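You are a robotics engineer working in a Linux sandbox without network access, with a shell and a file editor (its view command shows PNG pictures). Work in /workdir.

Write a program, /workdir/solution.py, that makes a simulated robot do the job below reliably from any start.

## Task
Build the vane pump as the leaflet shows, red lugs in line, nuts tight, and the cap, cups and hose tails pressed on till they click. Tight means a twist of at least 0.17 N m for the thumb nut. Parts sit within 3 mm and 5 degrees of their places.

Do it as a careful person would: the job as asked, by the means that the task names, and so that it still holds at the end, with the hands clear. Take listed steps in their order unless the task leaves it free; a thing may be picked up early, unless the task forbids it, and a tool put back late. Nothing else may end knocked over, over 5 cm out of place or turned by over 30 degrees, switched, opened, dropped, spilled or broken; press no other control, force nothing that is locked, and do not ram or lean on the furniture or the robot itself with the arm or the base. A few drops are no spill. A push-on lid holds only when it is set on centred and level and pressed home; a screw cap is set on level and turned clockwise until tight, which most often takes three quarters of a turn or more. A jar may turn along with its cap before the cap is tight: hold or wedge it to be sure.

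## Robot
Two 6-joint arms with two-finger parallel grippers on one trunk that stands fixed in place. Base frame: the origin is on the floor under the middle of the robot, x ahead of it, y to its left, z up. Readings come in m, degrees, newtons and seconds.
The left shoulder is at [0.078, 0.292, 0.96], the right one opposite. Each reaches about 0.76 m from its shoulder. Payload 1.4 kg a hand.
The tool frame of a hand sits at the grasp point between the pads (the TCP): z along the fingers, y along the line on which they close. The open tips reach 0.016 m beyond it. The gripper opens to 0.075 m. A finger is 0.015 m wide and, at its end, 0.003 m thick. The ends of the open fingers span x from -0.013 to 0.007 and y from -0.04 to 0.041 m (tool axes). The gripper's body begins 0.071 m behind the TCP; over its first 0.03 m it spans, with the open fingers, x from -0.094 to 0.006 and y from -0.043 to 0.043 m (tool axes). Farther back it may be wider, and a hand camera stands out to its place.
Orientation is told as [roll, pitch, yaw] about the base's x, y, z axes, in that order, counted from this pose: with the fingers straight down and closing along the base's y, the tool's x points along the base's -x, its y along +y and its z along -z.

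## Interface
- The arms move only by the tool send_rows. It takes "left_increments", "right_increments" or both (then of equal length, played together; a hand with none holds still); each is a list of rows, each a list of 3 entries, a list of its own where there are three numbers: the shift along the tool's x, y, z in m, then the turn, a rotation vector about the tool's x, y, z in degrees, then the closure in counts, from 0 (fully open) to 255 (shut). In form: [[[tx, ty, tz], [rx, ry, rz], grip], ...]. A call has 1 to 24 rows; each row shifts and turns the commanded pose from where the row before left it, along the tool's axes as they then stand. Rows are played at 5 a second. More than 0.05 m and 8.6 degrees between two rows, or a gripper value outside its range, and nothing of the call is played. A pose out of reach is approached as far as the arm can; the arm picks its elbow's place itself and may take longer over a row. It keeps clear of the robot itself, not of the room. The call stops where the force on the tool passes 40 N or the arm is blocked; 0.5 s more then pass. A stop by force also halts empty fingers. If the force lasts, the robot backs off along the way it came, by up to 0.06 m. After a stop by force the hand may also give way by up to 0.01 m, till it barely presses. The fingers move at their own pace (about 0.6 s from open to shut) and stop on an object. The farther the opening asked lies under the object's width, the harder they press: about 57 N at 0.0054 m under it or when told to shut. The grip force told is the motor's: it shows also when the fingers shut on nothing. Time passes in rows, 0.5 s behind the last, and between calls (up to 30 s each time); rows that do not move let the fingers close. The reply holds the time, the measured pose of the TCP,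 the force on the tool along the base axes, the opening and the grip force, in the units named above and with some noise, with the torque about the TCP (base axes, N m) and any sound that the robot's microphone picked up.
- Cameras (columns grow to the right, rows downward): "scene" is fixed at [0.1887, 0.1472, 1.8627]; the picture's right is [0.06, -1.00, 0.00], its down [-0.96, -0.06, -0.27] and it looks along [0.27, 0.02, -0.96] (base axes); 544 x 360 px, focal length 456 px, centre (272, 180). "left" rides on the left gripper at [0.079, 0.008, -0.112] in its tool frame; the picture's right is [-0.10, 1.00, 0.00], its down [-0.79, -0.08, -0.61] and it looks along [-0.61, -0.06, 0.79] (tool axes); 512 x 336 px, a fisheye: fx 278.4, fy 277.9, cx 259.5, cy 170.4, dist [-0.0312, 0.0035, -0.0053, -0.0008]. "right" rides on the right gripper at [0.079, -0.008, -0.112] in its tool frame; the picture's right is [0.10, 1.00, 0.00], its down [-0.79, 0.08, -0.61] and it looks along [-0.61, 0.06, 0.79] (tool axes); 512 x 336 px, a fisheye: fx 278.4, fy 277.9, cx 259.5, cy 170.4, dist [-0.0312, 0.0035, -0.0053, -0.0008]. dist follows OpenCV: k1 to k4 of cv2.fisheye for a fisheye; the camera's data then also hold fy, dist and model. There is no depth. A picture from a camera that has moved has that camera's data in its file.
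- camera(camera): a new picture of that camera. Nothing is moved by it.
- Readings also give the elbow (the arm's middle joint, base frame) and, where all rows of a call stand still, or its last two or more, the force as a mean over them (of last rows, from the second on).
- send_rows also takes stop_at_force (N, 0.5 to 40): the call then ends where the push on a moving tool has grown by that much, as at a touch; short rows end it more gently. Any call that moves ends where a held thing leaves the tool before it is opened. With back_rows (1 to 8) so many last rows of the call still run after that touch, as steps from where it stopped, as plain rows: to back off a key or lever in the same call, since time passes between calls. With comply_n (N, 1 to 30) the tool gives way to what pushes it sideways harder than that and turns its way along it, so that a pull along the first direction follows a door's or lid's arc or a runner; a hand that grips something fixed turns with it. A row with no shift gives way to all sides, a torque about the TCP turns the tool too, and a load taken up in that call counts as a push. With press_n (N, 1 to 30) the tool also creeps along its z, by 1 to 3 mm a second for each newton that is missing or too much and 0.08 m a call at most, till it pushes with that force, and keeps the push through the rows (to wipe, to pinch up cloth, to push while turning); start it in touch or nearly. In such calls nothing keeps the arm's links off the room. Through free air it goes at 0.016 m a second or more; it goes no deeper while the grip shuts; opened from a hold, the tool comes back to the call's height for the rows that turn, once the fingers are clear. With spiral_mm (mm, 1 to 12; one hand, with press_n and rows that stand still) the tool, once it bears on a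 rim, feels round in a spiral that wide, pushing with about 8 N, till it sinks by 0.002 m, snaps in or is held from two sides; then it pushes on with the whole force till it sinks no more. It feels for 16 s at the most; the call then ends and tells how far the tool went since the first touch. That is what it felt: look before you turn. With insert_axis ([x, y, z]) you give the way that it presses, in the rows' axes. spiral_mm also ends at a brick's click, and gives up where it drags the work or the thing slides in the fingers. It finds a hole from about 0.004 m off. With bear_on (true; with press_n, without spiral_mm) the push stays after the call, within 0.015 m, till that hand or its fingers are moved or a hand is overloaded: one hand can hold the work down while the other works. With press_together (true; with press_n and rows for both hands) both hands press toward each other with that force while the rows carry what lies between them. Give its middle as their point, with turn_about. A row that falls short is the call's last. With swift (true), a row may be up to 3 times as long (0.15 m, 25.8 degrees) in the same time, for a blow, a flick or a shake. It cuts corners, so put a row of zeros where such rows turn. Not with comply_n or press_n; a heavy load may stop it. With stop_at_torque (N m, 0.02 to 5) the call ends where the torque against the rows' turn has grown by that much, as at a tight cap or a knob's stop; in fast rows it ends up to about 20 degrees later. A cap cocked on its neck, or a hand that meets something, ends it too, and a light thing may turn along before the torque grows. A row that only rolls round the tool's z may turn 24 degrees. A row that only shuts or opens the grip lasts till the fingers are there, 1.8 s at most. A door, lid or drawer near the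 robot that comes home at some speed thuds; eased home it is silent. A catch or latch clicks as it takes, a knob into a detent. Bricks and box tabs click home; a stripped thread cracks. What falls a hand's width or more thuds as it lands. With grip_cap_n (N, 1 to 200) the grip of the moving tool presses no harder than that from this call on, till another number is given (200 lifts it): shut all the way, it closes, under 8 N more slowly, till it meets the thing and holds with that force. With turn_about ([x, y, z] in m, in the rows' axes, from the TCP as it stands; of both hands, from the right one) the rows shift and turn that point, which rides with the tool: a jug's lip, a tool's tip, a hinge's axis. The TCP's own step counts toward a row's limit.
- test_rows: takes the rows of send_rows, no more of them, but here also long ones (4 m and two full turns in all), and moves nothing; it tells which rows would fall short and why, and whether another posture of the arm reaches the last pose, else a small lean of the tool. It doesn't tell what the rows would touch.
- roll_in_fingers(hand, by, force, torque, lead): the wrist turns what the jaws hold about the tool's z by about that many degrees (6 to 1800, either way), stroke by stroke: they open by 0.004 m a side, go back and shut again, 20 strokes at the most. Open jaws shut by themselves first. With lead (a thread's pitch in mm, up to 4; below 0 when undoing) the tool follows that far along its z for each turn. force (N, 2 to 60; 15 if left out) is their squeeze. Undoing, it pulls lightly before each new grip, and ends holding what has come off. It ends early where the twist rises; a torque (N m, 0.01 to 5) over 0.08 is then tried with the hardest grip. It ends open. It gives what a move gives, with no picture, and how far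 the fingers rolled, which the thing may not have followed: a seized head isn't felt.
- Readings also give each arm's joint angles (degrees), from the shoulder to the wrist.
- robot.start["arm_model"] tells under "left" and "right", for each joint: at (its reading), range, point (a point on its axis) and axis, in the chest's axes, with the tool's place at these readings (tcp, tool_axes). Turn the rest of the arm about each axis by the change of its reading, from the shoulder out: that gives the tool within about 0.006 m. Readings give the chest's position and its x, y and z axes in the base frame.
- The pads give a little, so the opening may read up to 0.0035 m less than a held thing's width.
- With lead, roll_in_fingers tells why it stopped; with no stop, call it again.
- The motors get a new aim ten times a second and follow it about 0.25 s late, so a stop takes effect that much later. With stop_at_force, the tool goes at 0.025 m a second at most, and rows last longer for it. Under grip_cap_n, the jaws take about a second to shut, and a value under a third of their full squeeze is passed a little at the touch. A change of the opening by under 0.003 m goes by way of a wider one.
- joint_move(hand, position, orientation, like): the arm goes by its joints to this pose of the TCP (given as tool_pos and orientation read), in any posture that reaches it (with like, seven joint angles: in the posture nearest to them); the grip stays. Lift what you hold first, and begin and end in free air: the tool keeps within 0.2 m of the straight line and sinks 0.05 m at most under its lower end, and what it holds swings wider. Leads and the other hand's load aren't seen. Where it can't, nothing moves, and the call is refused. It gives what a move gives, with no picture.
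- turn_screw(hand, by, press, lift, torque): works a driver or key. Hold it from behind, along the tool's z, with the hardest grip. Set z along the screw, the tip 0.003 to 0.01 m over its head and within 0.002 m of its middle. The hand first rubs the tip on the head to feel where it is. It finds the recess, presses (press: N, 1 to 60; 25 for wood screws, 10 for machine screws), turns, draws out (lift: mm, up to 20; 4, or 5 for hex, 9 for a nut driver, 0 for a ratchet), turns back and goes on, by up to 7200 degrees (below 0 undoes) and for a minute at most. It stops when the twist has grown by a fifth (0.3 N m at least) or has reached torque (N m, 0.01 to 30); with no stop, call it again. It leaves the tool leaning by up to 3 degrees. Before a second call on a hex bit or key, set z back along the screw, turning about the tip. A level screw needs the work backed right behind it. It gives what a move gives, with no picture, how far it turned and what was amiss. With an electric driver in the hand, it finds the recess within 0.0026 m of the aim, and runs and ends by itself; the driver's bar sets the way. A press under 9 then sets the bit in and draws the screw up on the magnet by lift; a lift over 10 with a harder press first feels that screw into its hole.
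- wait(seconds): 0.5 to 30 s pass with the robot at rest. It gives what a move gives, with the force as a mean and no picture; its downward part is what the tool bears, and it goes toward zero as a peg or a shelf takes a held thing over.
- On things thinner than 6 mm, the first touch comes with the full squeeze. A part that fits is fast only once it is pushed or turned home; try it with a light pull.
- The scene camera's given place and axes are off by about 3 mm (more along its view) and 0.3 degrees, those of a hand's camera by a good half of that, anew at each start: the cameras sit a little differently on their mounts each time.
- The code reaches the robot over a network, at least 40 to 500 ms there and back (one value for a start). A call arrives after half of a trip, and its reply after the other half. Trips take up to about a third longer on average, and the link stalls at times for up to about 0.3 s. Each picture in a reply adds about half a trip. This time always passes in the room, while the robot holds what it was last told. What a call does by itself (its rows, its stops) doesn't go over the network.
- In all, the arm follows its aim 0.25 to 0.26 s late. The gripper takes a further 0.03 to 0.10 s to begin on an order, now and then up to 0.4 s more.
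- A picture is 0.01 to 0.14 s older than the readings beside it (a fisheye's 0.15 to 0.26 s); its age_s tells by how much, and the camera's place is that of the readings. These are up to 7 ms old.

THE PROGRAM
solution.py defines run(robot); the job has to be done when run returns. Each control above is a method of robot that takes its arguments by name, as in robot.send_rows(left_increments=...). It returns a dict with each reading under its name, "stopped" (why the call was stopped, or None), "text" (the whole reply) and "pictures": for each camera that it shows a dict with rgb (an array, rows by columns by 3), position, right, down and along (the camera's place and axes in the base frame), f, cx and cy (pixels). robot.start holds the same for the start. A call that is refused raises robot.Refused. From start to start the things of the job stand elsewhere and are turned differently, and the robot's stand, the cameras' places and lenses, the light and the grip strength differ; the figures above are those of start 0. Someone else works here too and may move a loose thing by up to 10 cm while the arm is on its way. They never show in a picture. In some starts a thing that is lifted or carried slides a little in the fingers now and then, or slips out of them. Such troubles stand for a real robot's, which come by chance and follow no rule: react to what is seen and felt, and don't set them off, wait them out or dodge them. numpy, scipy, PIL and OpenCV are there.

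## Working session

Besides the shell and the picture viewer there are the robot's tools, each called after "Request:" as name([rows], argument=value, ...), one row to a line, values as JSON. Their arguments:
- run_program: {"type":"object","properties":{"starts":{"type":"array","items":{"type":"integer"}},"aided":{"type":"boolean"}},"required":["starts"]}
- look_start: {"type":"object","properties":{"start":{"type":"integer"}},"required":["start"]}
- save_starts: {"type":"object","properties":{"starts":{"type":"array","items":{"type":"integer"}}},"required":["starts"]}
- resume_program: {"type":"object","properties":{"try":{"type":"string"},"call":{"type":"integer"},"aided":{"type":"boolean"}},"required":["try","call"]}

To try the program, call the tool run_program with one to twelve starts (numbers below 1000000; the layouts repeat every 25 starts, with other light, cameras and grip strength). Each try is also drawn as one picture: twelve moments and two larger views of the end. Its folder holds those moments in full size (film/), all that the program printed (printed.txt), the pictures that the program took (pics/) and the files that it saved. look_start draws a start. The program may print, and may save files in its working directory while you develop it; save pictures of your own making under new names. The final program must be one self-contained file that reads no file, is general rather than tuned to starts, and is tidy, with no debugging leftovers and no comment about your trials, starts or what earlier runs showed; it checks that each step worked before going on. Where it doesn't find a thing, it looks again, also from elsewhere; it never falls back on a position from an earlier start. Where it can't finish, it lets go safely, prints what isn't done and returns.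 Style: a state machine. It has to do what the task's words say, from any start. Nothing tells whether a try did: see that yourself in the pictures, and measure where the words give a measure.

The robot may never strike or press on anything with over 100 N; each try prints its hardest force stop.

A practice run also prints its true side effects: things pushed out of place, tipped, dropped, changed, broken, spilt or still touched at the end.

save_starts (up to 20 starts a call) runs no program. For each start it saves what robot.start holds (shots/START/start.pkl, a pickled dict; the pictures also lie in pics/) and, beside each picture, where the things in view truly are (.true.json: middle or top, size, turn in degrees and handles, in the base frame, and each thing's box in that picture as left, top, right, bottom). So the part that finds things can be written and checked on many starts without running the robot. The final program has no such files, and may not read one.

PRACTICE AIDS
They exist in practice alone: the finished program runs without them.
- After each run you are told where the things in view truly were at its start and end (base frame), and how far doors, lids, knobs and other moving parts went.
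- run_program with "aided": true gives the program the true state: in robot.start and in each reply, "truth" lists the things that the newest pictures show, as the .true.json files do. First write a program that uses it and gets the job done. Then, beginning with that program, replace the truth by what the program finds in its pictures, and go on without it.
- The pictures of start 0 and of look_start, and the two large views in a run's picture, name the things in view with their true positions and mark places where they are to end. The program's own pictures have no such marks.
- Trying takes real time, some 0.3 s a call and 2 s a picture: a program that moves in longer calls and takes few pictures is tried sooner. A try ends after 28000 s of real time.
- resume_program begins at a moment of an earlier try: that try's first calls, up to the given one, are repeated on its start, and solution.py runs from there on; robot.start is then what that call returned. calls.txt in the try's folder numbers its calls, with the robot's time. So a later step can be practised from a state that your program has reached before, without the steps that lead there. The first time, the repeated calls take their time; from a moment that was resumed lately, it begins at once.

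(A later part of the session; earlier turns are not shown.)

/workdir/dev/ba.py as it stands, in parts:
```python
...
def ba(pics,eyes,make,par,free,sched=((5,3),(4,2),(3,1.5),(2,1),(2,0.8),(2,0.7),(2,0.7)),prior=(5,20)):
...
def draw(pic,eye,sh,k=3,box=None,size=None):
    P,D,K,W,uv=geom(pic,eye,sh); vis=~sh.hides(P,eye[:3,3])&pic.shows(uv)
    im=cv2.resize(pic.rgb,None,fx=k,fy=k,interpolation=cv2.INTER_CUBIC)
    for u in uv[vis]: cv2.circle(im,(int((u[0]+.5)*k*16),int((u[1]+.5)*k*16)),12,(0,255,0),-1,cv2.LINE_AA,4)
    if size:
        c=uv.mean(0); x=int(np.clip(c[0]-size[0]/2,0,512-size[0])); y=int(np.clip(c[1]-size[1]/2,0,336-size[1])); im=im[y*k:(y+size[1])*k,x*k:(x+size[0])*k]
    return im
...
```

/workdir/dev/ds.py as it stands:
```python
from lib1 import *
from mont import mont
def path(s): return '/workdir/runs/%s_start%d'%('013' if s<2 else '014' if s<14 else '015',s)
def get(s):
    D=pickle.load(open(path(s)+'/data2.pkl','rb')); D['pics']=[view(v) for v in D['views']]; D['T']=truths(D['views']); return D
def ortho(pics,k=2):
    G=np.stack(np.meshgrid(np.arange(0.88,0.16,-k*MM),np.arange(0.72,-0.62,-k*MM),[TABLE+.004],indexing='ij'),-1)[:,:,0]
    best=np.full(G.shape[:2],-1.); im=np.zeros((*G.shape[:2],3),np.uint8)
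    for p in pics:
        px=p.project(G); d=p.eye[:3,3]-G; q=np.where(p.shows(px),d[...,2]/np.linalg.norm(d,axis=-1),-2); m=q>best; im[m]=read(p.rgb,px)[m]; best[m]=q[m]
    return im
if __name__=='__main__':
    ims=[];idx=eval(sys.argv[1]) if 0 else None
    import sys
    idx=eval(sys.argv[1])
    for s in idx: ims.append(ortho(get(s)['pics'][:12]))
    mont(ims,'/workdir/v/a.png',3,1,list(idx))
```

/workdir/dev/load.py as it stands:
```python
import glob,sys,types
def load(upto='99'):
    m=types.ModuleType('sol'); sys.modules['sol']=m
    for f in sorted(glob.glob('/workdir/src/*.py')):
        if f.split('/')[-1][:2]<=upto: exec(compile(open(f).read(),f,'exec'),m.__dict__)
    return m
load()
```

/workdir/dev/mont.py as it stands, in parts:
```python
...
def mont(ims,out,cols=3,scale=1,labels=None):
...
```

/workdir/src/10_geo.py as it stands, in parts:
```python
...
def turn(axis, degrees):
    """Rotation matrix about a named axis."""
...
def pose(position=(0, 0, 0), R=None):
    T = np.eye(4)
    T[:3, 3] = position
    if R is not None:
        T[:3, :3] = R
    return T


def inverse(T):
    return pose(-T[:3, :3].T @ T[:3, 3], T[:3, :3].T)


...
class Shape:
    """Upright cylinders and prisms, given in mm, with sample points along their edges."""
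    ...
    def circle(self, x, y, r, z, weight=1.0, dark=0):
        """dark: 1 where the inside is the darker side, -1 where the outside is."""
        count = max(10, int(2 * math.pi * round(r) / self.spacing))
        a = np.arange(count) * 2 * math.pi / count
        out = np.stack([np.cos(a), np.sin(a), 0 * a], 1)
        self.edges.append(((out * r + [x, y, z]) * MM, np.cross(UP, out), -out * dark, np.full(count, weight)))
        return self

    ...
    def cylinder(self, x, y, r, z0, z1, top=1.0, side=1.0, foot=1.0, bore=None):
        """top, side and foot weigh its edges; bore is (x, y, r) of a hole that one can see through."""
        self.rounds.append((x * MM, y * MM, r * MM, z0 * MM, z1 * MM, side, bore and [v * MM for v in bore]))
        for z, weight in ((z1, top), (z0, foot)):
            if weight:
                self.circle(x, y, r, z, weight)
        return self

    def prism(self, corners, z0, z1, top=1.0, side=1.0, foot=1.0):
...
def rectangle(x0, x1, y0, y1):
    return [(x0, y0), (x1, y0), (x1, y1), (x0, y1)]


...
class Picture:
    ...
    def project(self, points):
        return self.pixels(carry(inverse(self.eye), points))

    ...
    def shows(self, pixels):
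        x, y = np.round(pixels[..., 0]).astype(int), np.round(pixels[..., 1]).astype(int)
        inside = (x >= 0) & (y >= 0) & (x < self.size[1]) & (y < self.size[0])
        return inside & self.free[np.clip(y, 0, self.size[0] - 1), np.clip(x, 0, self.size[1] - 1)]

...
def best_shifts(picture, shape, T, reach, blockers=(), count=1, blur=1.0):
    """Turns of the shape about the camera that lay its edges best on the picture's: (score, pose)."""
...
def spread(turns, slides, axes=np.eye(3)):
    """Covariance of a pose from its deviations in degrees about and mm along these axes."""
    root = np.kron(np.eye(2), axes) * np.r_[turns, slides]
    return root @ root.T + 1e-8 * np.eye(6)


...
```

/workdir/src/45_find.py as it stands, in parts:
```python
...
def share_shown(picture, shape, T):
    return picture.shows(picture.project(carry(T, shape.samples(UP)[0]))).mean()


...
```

```bash
cd /workdir; ls v pics start0/pics runs | head -120; cat dev/mont.py dev/ba.py dev/ba_parts.py; cat solution.py
```

```text
pics:

runs:
003_start5
004_start0
005_start0
006_start5
007_start5
008_start14
009_start14
010_start7
010_start8
010_start9
011_start7
011_start9
012_start7
013_start0
013_start1
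014_start10
014_start11
014_start12
014_start13
014_start2
014_start3
014_start4
014_start5
014_start6
014_start7
014_start8
014_start9
015_start14
015_start15
015_start16
015_start17
015_start18
015_start19
015_start20
015_start21
015_start22
015_start23
015_start24
016_start21
016_start9
017_start21
017_start9
018_start21
018_start9
019_start21

start0/pics:
000_left.json
000_left.png
000_right.json
000_right.png
000_scene.json
000_scene.png

v:
a.png
b.png
m0.png
m1.png
m2.png
import sys,pickle,numpy as np,cv2
def mont(ims,out,cols=3,scale=1,labels=None):
    ims=[cv2.resize(i,None,fx=scale,fy=scale,interpolation=cv2.INTER_CUBIC) if scale!=1 else i.copy() for i in ims]
    h=max(i.shape[0] for i in ims); w=max(i.shape[1] for i in ims)
    rows=(len(ims)+cols-1)//cols
    W=np.zeros((rows*h,cols*w,3),np.uint8)
    for k,i in enumerate(ims):
        if i.ndim==2: i=np.dstack([i]*3)
        i=np.ascontiguousarray(i)
        if labels: cv2.putText(i,str(labels[k]),(3,14),0,0.5,(255,255,0),1)
        W[(k//cols)*h:(k//cols)*h+i.shape[0],(k%cols)*w:(k%cols)*w+i.shape[1]]=i
    cv2.imwrite(out,W[...,::-1])
if __name__=='__main__':
    S=pickle.load(open(sys.argv[1]+'/shots.pkl','rb'))
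    idx=eval(sys.argv[2]) if len(sys.argv)>2 else range(len(S))
    cols=int(sys.argv[3]) if len(sys.argv)>3 else 3
    sc=float(sys.argv[4]) if len(sys.argv)>4 else 1
    print(len(S))
    mont([S[i]['rgb'] for i in idx],'/workdir/v/a.png',cols,sc,[f"{i} {S[i].get('tag','')}" for i in idx])
"""bundle adjustment of shape parameters on edges"""
import sys; sys.path.insert(0,'/workdir/dev')
import load; from sol import *
from mont import mont
import pickle
def twist(T,d,c): return shifted(turned_about(T,from_rotvec(np.radians(d[:3])),c),d[3:]*MM)
def geom(pic,eye,sh):
    P,D,K,W=sh.samples(eye[:3,3]); L=carry(inverse(eye),P); return P,D,K,W,pic.pixels(L)
def match(pic,eye,sh,reach,sig):
    P,D,K,W,uv=geom(pic,eye,sh); I=inverse(eye)
    t=pic.pixels(carry(I,P+D*1e-4))-uv; n=unit(t)[:,::-1]*[1,-1]
    dark=np.sign(((pic.pixels(carry(I,P+K*1e-4))-uv)*n).sum(1))
    vis=~sh.hides(P,eye[:3,3])&pic.shows(uv)&~sh.hides(P,eye[:3,3],0.8*MM,8*MM)
    off,st=edge_offsets(pic,uv,n,dark,reach)
    sc=np.minimum(st,0.15)*np.exp(-.5*(off/sig)**2); k=sc.argmax(1); i=np.arange(len(k))
    o=off[i,k]; s=st[i,k]
    w=W*vis*np.clip((s-0.015)/0.06,0,1)/(1+(o/(sig*0.6))**2)
    return uv+o[:,None]*n,n,w,vis,o
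def ba(pics,eyes,make,par,free,sched=((5,3),(4,2),(3,1.5),(2,1),(2,0.8),(2,0.7),(2,0.7)),prior=(5,20)):
    par=dict(par); eyes=list(eyes); nf=len(free)
    for it,(reach,sig) in enumerate(sched):
        H=np.zeros((nf+6*len(pics),)*2); g=np.zeros(len(H)); sh=make(par); rms=[]
        shs=[make({**par,k:par[k]+1e-3}) for k in free]
        for j,(pic,eye) in enumerate(zip(pics,eyes)):
            tgt,n,w,vis,o=match(pic,eye,sh,reach,sig); uv=geom(pic,eye,sh)[4]
            J=[]
            for s2 in shs:
                u2=geom(pic,eye,s2)[4]
                J.append(((u2-uv)*n).sum(1)/1e-3 if len(u2)==len(uv) and it>0 else 0*o)
            for k in range(6):
                d=np.zeros(6); d[k]=1e-3
                J.append(((geom(pic,twist(eye,d,eye[:3,3]),sh)[4]-uv)*n).sum(1)/1e-3)
            J=np.array(J).T; idx=np.r_[0:nf,nf+6*j:nf+6*j+6]
            H[np.ix_(idx,idx)]+=J.T@(J*w[:,None])/0.25; g[idx]+=J.T@(w*o)/0.25
            rms.append(np.sqrt((w*o*o).sum()/w.sum()))
        H+=np.diag(np.r_[np.full(nf,1/9.),np.tile([1/prior[0]**2]*3+[1/prior[1]**2]*3,len(pics))])
        d=np.linalg.solve(H,g)
        for i,k in enumerate(free): par[k]+=d[i]
        eyes=[twist(e,d[nf+6*j:][:6],e[:3,3]) for j,e in enumerate(eyes)]
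    sd=np.sqrt(np.diag(np.linalg.inv(H)))
    print(' '.join('%s=%.2f(%.2f)'%(k,par[k],sd[i]) for i,k in enumerate(free))); print('rms',np.round(rms,2))
    return par,eyes
def draw(pic,eye,sh,k=3,box=None,size=None):
    P,D,K,W,uv=geom(pic,eye,sh); vis=~sh.hides(P,eye[:3,3])&pic.shows(uv)
    im=cv2.resize(pic.rgb,None,fx=k,fy=k,interpolation=cv2.INTER_CUBIC)
    for u in uv[vis]: cv2.circle(im,(int((u[0]+.5)*k*16),int((u[1]+.5)*k*16)),12,(0,255,0),-1,cv2.LINE_AA,4)
    if size:
        c=uv.mean(0); x=int(np.clip(c[0]-size[0]/2,0,512-size[0])); y=int(np.clip(c[1]-size[1]/2,0,336-size[1])); im=im[y*k:(y+size[1])*k,x*k:(x+size[0])*k]
    return im
def openmask(pic,h):
    pl=np.array([(188,116),(198,122),(186,252),(260,244),(263,278),(318,282),(319,132),(335,129),(432,240),(400,336),(100,336),(76,240),(150,168)])
    if h=='left': pl=pl*[-1,1]+[521,0]
    m=np.zeros(pic.size,np.uint8); cv2.fillPoly(m,[pl.astype(np.int32)],1); pic.free&=m==0
def coarse(pic,eye,sh,R=20):
    P,D,K,W,uv=geom(pic,eye,sh); I=inverse(eye)
    n=unit(pic.pixels(carry(I,P+D*1e-4))-uv)[:,::-1]*[1,-1]; vis=~sh.hides(P,eye[:3,3])
    gx=cv2.Sobel(pic.tones,-1,1,0)/4; gy=cv2.Sobel(pic.tones,-1,0,1)/4
    best=(-1,)
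    for dx in range(-R,R+1):
        for dy in range(-R,R+1):
            u=uv[vis]+[dx,dy]; ok=pic.shows(u); u=np.round(u[ok]).astype(int); m=n[vis][ok]
            s=np.minimum(np.linalg.norm(gx[u[:,1],u[:,0]]*m[:,:1]+gy[u[:,1],u[:,0]]*m[:,1:],axis=1),0.2).sum()
            if s>best[0]: best=(s,dx,dy)
    c=uv[vis].mean(0); pic.eye=eye
    return turned_about(eye,swing(pic.rays(c+best[1:]),pic.rays(c)),eye[:3,3])
from ba import *
from ds import *
def lathe(steps,bore=0):
    s=Shape(1.5)
    for r,z0,z1 in steps: s.cylinder(0,0,r,z0,z1)
    return s.circle(0,0,bore,steps[-1][2],dark=1) if bore else s
def plate(g):
    s=Shape(2).cylinder(0,0,50,0,g['t']).cylinder(g['x'],0,g['br'],g['t'],g['h']).circle(g['x'],0,g['pr'],g['h']).circle(g['x'],0,g['hr'],g['pz'])
    for a in (0,120,240): s.circle(*(flat(a)[:2]*g['Rs']),g['sr'],g['t'],dark=1)
    return s.prism(rectangle(g['lug'],-49.5,-g['lw'],g['lw']),0,g['lz'])
def rotor(g):
    s=Shape(1.5).cylinder(0,0,g['r'],0,30).outline(rectangle(-g['q'],g['q'],-g['q'],g['q']),30,dark=1)
    for a in range(0,360,90):
        R=turn('z',a); w=g['w']
        for A,B,d in (((g['i'],w),(28,w),(0,-1,0)),((g['i'],-w),(28,-w),(0,1,0)),((g['i'],-w),(g['i'],w),(1,0,0))): s.line(R@[*A,30],R@[*B,30],1,R@d)
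    return s
M={'thumb nut':(lambda g:lathe([(g['r0'],0,g['z']),(g['r1'],g['z'],24)],g['b']),dict(r0=6,z=12,r1=11,b=3.3)),
'hose tail':(lambda g:lathe([(g['r0'],0,g['z0']),(g['r1'],g['z0'],g['z1']),(g['r2'],g['z1'],43)]),dict(r0=4.8,z0=12,r1=10,z1=26,r2=4.3)),
'felt filter':(lambda g:lathe([(g['r'],0,26)],g['b']),dict(r=11,b=4.4)),
'bearing cap':(lambda g:lathe([(22.5,0,g['z']),(g['r1'],g['z'],g['h'])]),dict(z=22,r1=11,h=35)),
'filter cup':(lambda g:lathe([(17.5,0,g['h'])]),dict(h=40)),
'ball bearing':(lambda g:lathe([(15,0,g['h'])],g['b']).circle(0,0,g['a'],g['h']).circle(0,0,g['c'],g['h']),dict(h=9,b=5,a=12.3,c=7.6)),
'end plate':(plate,dict(t=8,x=-3.5,br=20,h=20,pr=15.3,hr=6,pz=11,Rs=41.5,sr=3.4,lug=-55.5,lw=5.8,lz=8)),
'slotted rotor':(rotor,dict(r=28.5,q=5.5,w=3,i=11))}
out=[]
for name in sys.argv[1:]:
    make,par=M[name]; sh=make(par); pics=[];eyes=[]
    for run in ('018_start21','018_start9'):
        D=pickle.load(open(f'/workdir/runs/{run}/data.pkl','rb'))
        for i,P,G in D['X']:
            v=D['views'][i]
            if name in v['tag'] and name not in('ball bearing','slotted rotor') and not (name=='thumb nut' and run[-1]=='9'):
                p=view(v); fs=[Fit(p,sh,P@G,spread([4]*3,[8]*3),None,T,reach=8) for _,T in best_shifts(p,sh,P@G,70,count=8,blur=2)]
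                fs=[Fit(p,sh,f.pose,spread([4]*3,[8]*3),reach=8) for f in fs]; f=max(fs,key=lambda f:f.support*f.seen)
                if f.support>0.35: pics.append(p); eyes.append(inverse(f.pose)@p.eye)
    n0=len(pics)
    for s in (21,9,24,5,0,18,23,2):
        D=get(s)
        for t in D['T']:
            if name not in t['name'] or t['tilt']: continue
            T=pose([*t['centre'][:2],t['foot_top_z'][0]],turn('z',t['yaw']+90))
            for p in D['pics']:
                if math.dist(p.eye[:3,3],T[:3,3])<(0.34 if 'plate' in name else 0.28) and share_shown(p,sh,T)>0.97:
                    f=Fit(p,sh,T,spread([.3,.3,2],[6,6,1]),None,best_shifts(p,sh,T,8)[0][1])
                    if f.support>0.5: pics.append(p); eyes.append(inverse(f.pose)@p.eye)
    print(name,n0,len(pics)); par,eyes=ba(pics,eyes,make,par,list(par),sched=((4,2),(3,1.5),(2,1),(2,.8),(2,.7),(2,.7),(2,.7)),prior=(1,3))
    k=np.argsort([np.linalg.norm(e[:3,3]) for e in eyes]); k=k[[0,1,max(2,n0),max(2,n0)+1]] if len(k)>max(2,n0)+1 else k[:4]
    for i in k:
        w=int(min(300,278*(0.13 if 'plate' in name else 0.08 if name in('slotted rotor','bearing cap','filter cup') else .055)/np.linalg.norm(eyes[i][:3,3])))
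        out.append(cv2.resize(draw(pics[i],eyes[i],make(par),4,size=(w,w)),(240,240),interpolation=cv2.INTER_AREA))
mont(out,'/workdir/v/a.png',8)
import sys,os; sys.path.insert(0,'/workdir/dev')
from lib1 import *
@logged
def run(robot):
    r=Tap(robot); TT=[]
    def keep(p,tag): TT.append(dict(truth=r.last.get('truth')))
    arms,C,pics=begin(r,keep); T=truths(TT); left,right=arms
    save_state('state.pkl',arms,C,T); print('saved at',r.n)
    a=right
    for G in (pose([0.50,-0.05,0.88],hand_axes(25,28)),pose([0.30,-0.2,0.84],hand_axes(20,5))):
        qG=a.joints_for(G)
        def show(tag): print(tag,'t %.1f'%a.reply['time'],a.joints-qG,twist_between(G,a.pose,G[:3,3])[3:])
        def watch(tag,n=3):
            show(tag)
            for k in range(n): a.note(r.wait(seconds=0.5 if k<2 else 4)); show('    ')
        a.travel(shifted(G,UP*0.04)); a.move(G,10); watch('pace10',4)
        for pace in (3,3,1.5):
            a.move(shifted(G,UP*0.015),rest=0); a.move(G,pace); watch('pace%g'%pace)
        for amp in (1.5,1.5,1.0):
            a.move(shifted(G,np.random.randn(3)*0.005),rest=0)
            a.play([tool_pose('right',qG+Arm.LAG*amp*(1-k/10)*(-1)**k*np.array([1,1,-1,1,1,1])) for k in range(10)]+[tool_pose('right',qG)]); watch('dither%g'%amp,2)
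        a.move(shifted(G,UP*0.015)); a.move(G,3); show('before close'); a.open_to(40,1); show('open'); a.open_to(0,1,grip_cap_n=30); show('closed')
    park(a)
```

View /workdir/start0/pics/000_scene.png

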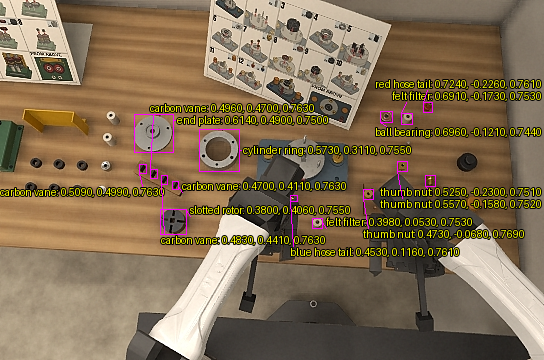

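```bash
cd /workdir/dev; python - <<'E'
from ds import *
ims=[]
for s in (0,4,9,21):
    D=get(s); ims.append(ortho(D['pics'][:12],1.6))
mont(ims,'/workdir/v/a.png',2,1,[0,4,9,21])
D=get(21); mont([p.rgb for p in D['pics'][12:]],'/workdir/v/b.png',3,1)
for t in D['T']: print(t)
E
```

```text
{'name': 'slotted rotor', 'centre': [0.302, -0.022, 0.755], 'size': [0.057, 0.057, 0.03], 'yaw': -81.0, 'tilt': 0, 'foot_top_z': [0.74, 0.77]}
{'name': 'cylinder ring', 'centre': [0.504, 0.246, 0.755], 'size': [0.1, 0.106, 0.03], 'yaw': 70.0, 'tilt': 0, 'foot_top_z': [0.74, 0.77]}
{'name': 'end plate', 'centre': [0.471, 0.421, 0.75], 'size': [0.1, 0.106, 0.02], 'yaw': 111.0, 'tilt': 0, 'foot_top_z': [0.74, 0.76]}
{'name': 'carbon vane', 'centre': [0.306, 0.421, 0.763], 'size': [0.017, 0.005, 0.029], 'yaw': -2.0, 'tilt': 0, 'foot_top_z': [0.748, 0.777]}
{'name': 'carbon vane', 'centre': [0.305, 0.389, 0.763], 'size': [0.017, 0.005, 0.029], 'yaw': -2.0, 'tilt': 0, 'foot_top_z': [0.748, 0.777]}
{'name': 'carbon vane', 'centre': [0.303, 0.357, 0.763], 'size': [0.017, 0.005, 0.029], 'yaw': -2.0, 'tilt': 0, 'foot_top_z': [0.748, 0.777]}
{'name': 'carbon vane', 'centre': [0.302, 0.325, 0.763], 'size': [0.017, 0.005, 0.029], 'yaw': -2.0, 'tilt': 0, 'foot_top_z': [0.748, 0.777]}
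{'name': 'ball bearing', 'centre': [0.25, -0.294, 0.744], 'size': [0.03, 0.03, 0.009], 'yaw': 21.0, 'tilt': 0, 'foot_top_z': [0.74, 0.749]}
{'name': 'felt filter', 'centre': [0.251, -0.128, 0.753], 'size': [0.022, 0.022, 0.026], 'yaw': 59.0, 'tilt': 0, 'foot_top_z': [0.74, 0.766]}
{'name': 'felt filter', 'centre': [0.309, -0.38, 0.753], 'size': [0.022, 0.022, 0.026], 'yaw': -70.0, 'tilt': 0, 'foot_top_z': [0.74, 0.766]}
{'name': 'thumb nut', 'centre': [0.262, -0.209, 0.752], 'size': [0.022, 0.022, 0.024], 'yaw': 109.0, 'tilt': 0, 'foot_top_z': [0.74, 0.764]}
{'name': 'thumb nut', 'centre': [0.596, -0.365, 0.752], 'size': [0.022, 0.022, 0.024], 'yaw': 136.0, 'tilt': 0, 'foot_top_z': [0.74, 0.764]}
{'name': 'thumb nut', 'centre': [0.611, -0.287, 0.752], 'size': [0.022, 0.022, 0.024], 'yaw': -83.0, 'tilt': 0, 'foot_top_z': [0.74, 0.764]}
{'name': 'blue hose tail', 'centre': [0.594, 0.037, 0.761], 'size': [0.02, 0.02, 0.043], 'yaw': 133.0, 'tilt': 0, 'foot_top_z': [0.74, 0.783]}
{'name': 'red hose tail', 'centre': [0.481, -0.206, 0.761], 'size': [0.02, 0.02, 0.043], 'yaw': 29.0, 'tilt': 0, 'foot_top_z': [0.74, 0.783]}
{'name': 'bearing cap', 'centre': [0.298, 0.094, 0.757], 'size': [0.045, 0.045, 0.035], 'yaw': -43.0, 'tilt': 0, 'foot_top_z': [0.74, 0.775]}
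{'name': 'dowel pin', 'centre': [0.62, -0.138, 0.754], 'size': [0.008, 0.008, 0.028], 'yaw': -70.0, 'tilt': 0, 'foot_top_z': [0.74, 0.768]}
{'name': 'dowel pin', 'centre': [0.615, -0.071, 0.754], 'size': [0.008, 0.008, 0.028], 'yaw': -143.0, 'tilt': 0, 'foot_top_z': [0.74, 0.768]}
```

View /workdir/v/a.png

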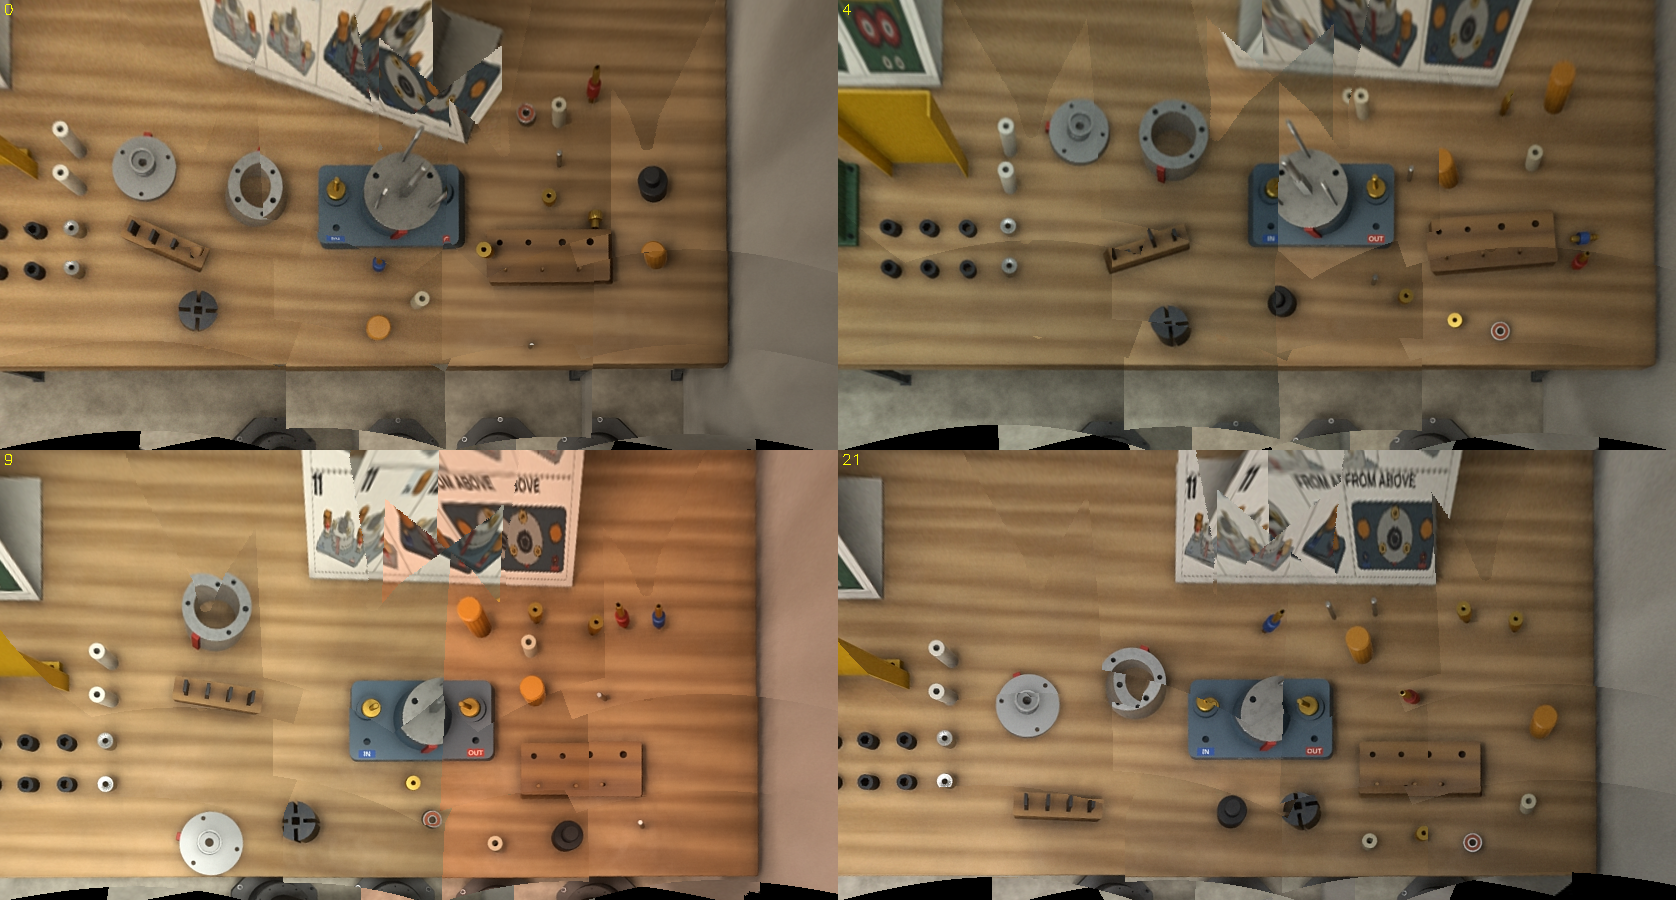

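View /workdir/v/b.png

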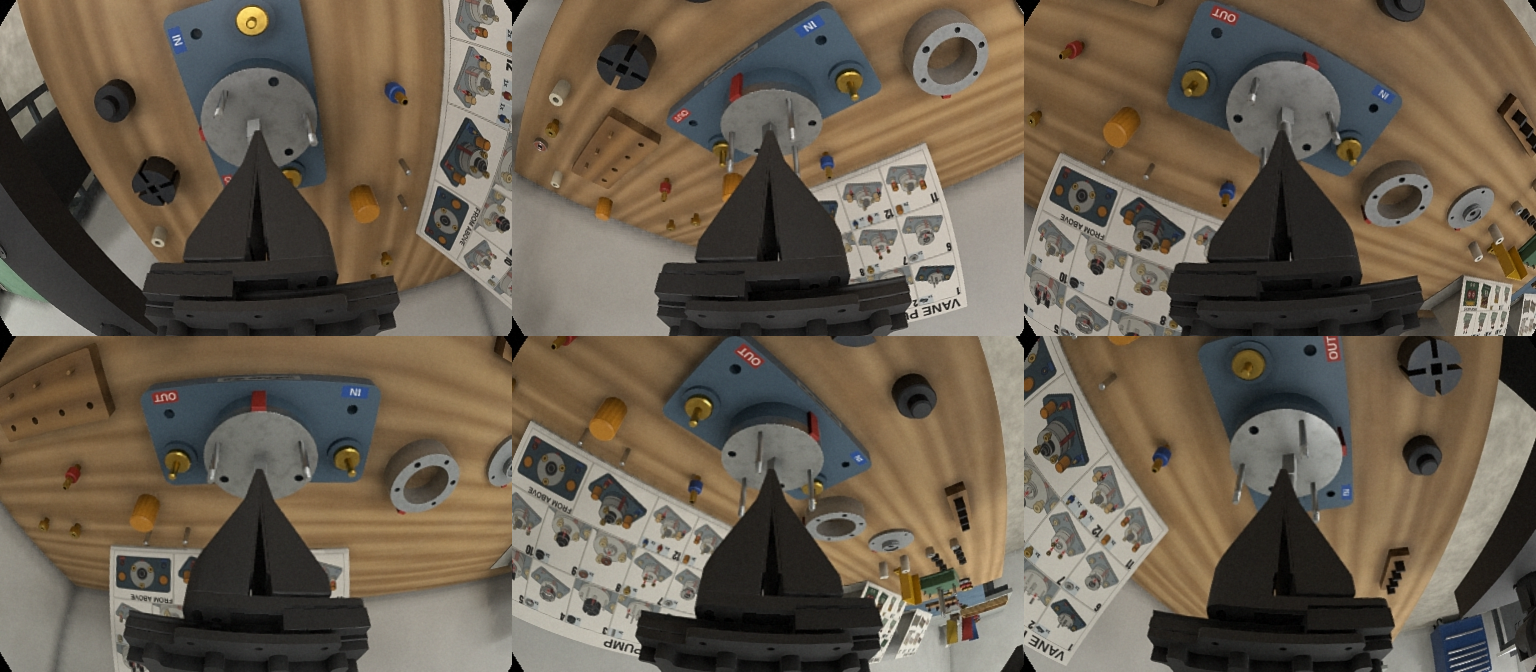

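```bash
cd /workdir/dev; time python ba_parts.py 'slotted rotor' 'ball bearing' 2>&1 | grep -v '^ \|rms'; python - <<'E'
from ds import *
ims=[]
for s in (21,9,24,5,18,2,0,23):
    D=get(s); V=[t for t in D['T'] if 'vane' in t['name']]; c=np.mean([t['centre'] for t in V],0)
    ps=[p for p in D['pics'] if p.shows(p.project(c+np.array([[0,.06,0],[0,-.06,0],[0,0,0]]))).all()]
    p=min(ps,key=lambda p:math.dist(p.eye[:3,3],c)); u=p.project(c).astype(int)
    im=np.pad(p.rgb,((100,100),(100,100),(0,0)))[u[1]+50:u[1]+150,u[0]+15:u[0]+185]; ims.append(im)
mont(ims,'/workdir/v/b.png',4,2.4)
E
```

```text
slotted rotor 0 0
r=28.50(3.00) q=5.50(3.00) w=3.00(3.00) i=11.00(3.00)
ball bearing 0 0
h=9.00(3.00) b=5.00(3.00) a=12.30(3.00) c=7.60(3.00)
Traceback (most recent call last):
ValueError: max() iterable argument is empty
real	0m2.700s
user	0m2.610s
sys	0m0.139s
```

View /workdir/v/a.png

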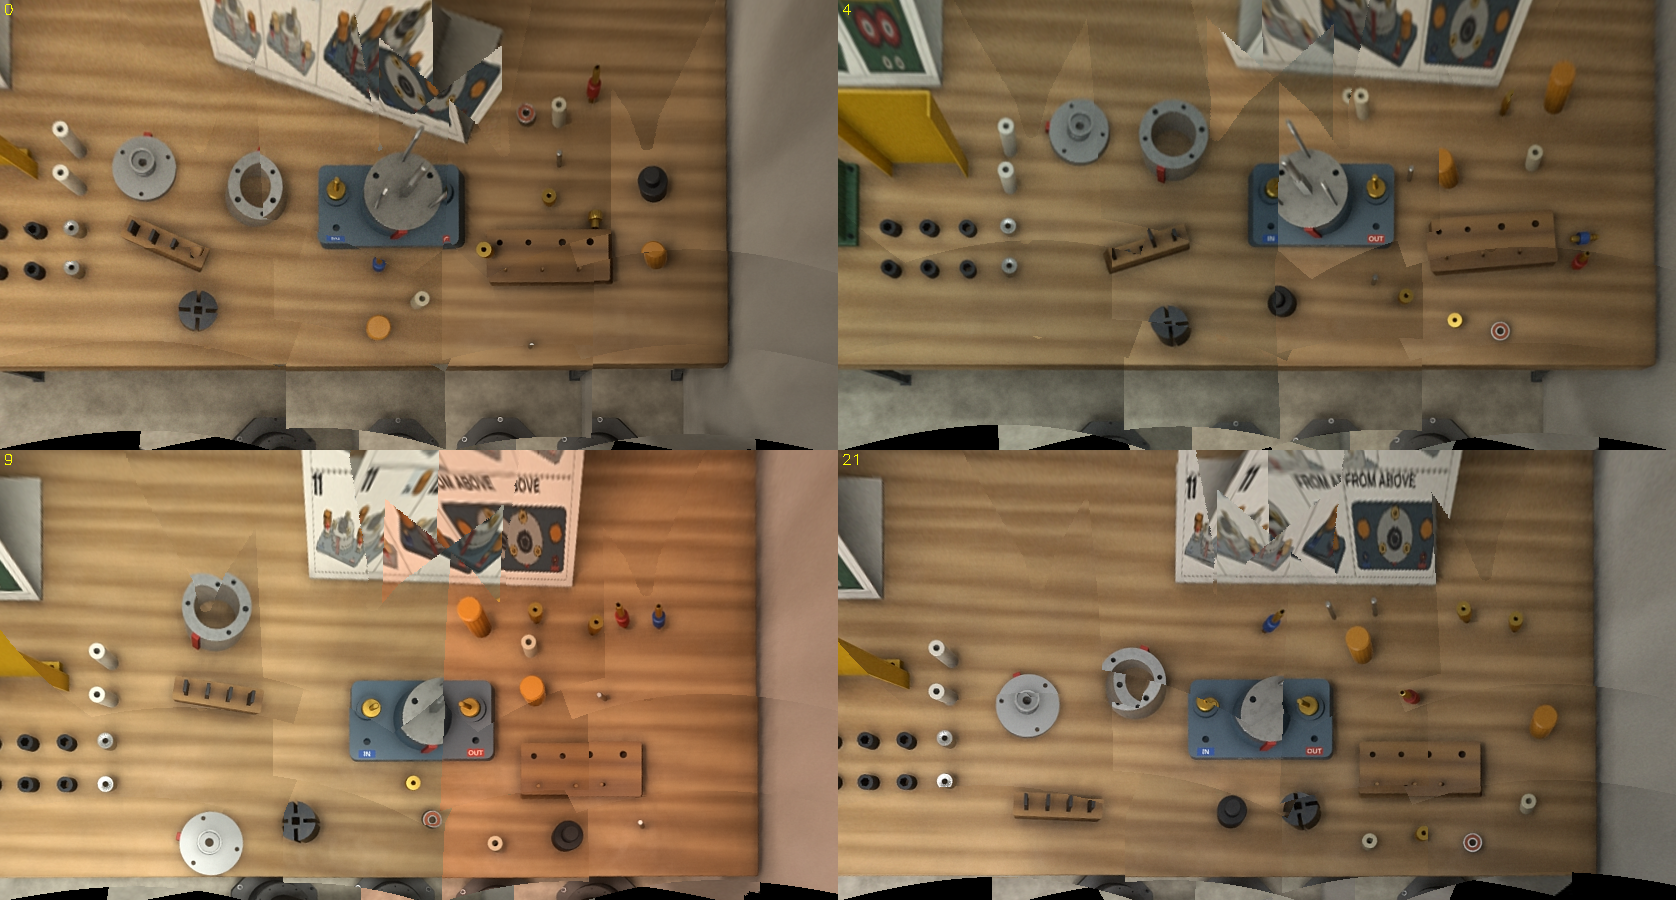

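View /workdir/v/b.png

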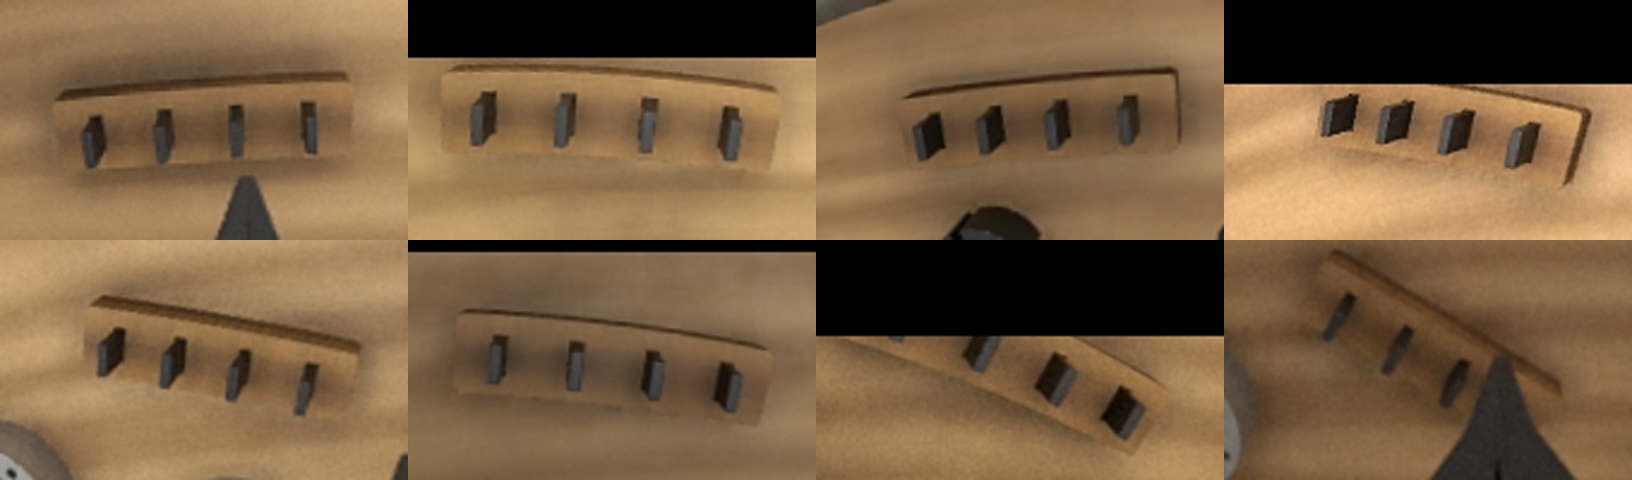

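```bash
cd /workdir/dev; sed -i "s/(0.34 if 'plate' in name else 0.28)/0.36/" ba_parts.py; time python ba_parts.py 'slotted rotor' 'ball bearing' 2>&1 | grep -v '^ \|rms'; cat > ba_hold.py <<'E'
from ba import *
from ds import *
def holder(g):
    s=Shape(2).prism(rectangle(-g['w'],g['w'],-g['l'],g['l']),0,g['h'])
    for y in (-48,-16,16,48): s.prism(rectangle(-g['a'],g['a'],y-g['b'],y+g['b']),g['h'],g['t'])
    return s
par=dict(w=18,l=64,h=20,a=8.5,b=2.5,t=37.3); sh=holder(par); pics=[];eyes=[]
for s in (21,9,24,5,18,2):
    D=get(s); V=[t for t in D['T'] if 'vane' in t['name']]; c=np.mean([t['centre'] for t in V],0); T=pose([*c[:2],TABLE],turn('z',V[0]['yaw']))
    for p in D['pics']:
        if math.dist(p.eye[:3,3],T[:3,3])<0.42 and share_shown(p,sh,T)>0.9:
            f=Fit(p,sh,T,spread([.3,.3,2],[6,6,1]),None,best_shifts(p,sh,T,8)[0][1])
            if f.support>0.35: pics.append(p); eyes.append(inverse(f.pose)@p.eye)
print(len(pics)); par,eyes=ba(pics,eyes,holder,par,['w','l','h','a','b'],prior=(.3,2))
mont([draw(p,e,holder(par),2,size=(180,110)) for p,e in list(zip(pics,eyes))[:4]],'/workdir/v/b.png',4)
E
python ba_hold.py | head -2
```

```text
slotted rotor 0 17
r=28.50(3.00) q=5.60(0.03) w=2.77(0.02) i=11.09(0.05)
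ball bearing 0 19
h=8.14(0.08) b=5.10(0.04) a=12.26(0.03) c=7.75(0.03)
14
w=17.88(0.02) l=67.65(0.05) h=16.80(0.06) a=8.40(0.02) b=2.41(0.02)
real	0m6.077s
user	0m6.096s
sys	0m0.210s
```

View /workdir/v/a.png

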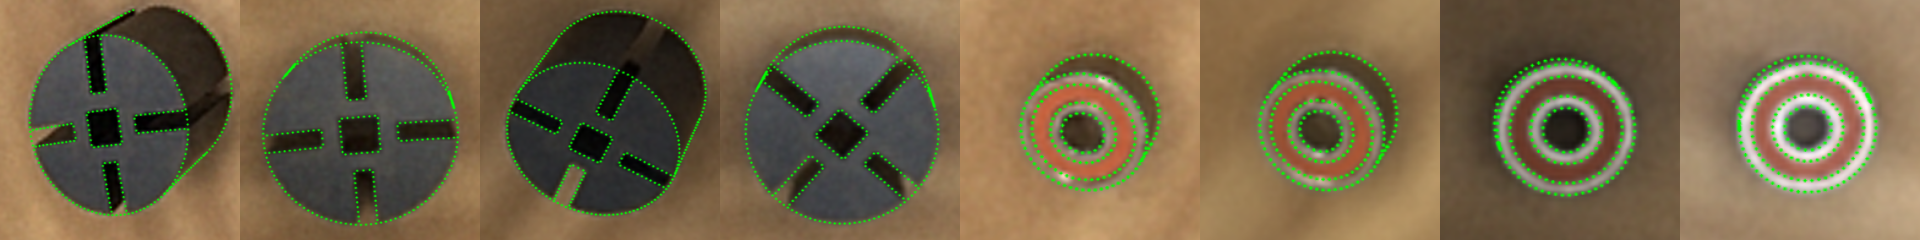

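View /workdir/v/b.png

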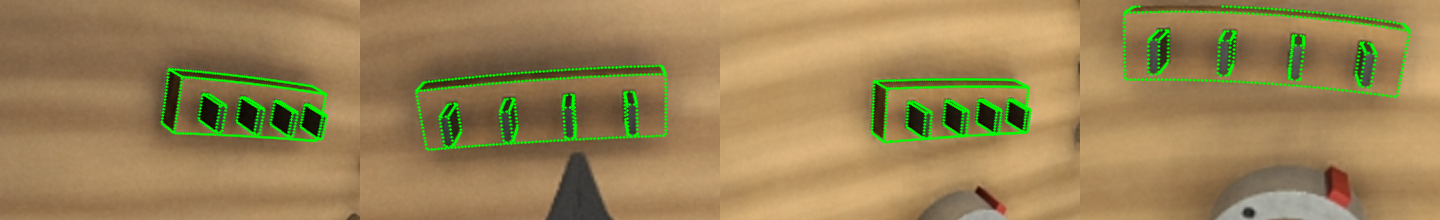

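```bash
cd /workdir/dev; cat > ba_rack.py <<'E'
from ba import *
from ds import *
def rack(g):
    s=Shape(2).prism(rectangle(-g['w'],g['w'],-g['l'],g['l']),0,g['h'])
    for k in range(4): s.circle(g['hx'],g['y%d'%k],g['r%d'%k],g['h'],dark=1)
    for k in range(3): s.cylinder(g['px'],g['p%d'%k],g['pr'],g['h'],g['ph'])
    return s
par=dict(w=39,l=91,h=17,hx=20,y0=68,y1=24,y2=-20,y3=-66,r0=4.5,r1=4.5,r2=5,r3=5,px=-22,p0=62,p1=6,p2=-42,pr=2.3,ph=27); sh=rack(par); pics=[];eyes=[]
for s,x,y in ((21,.37,-.207),(9,.368,-.207)):
    D=get(s); T=pose([x,y,TABLE])
    for p in D['pics']:
        if math.dist(p.eye[:3,3],T[:3,3])<0.42 and share_shown(p,sh,T)>0.8:
            f=Fit(p,sh,T,spread([.3,.3,2],[6,6,1]),None,best_shifts(p,sh,T,8)[0][1],reach=8)
            pics.append(p); eyes.append(inverse(f.pose)@p.eye)
print(len(pics)); par,eyes=ba(pics,eyes,rack,par,[k for k in par if k!='h'],prior=(.3,2),sched=((8,5),(8,5),(6,4),(5,3),(4,2),(3,1.5),(2,1),(2,.7),(2,.7)))
mont([draw(p,e,rack(par),2,size=(240,150)) for p,e in list(zip(pics,eyes))[:6]],'/workdir/v/b.png',3)
E
python ba_rack.py | head -2
```

```text
7
w=41.60(0.10) l=97.86(0.22) hx=21.97(0.09) y0=77.96(0.24) y1=34.13(0.18) y2=-17.85(0.13) y3=-69.81(0.20) r0=4.50(3.00) r1=4.50(3.00) r2=5.08(0.08) r3=5.17(0.08) px=-22.20(0.09) p0=70.39(0.21) p1=13.42(0.16) p2=-41.75(0.18) pr=0.15(0.05) ph=20.09(0.20)
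```

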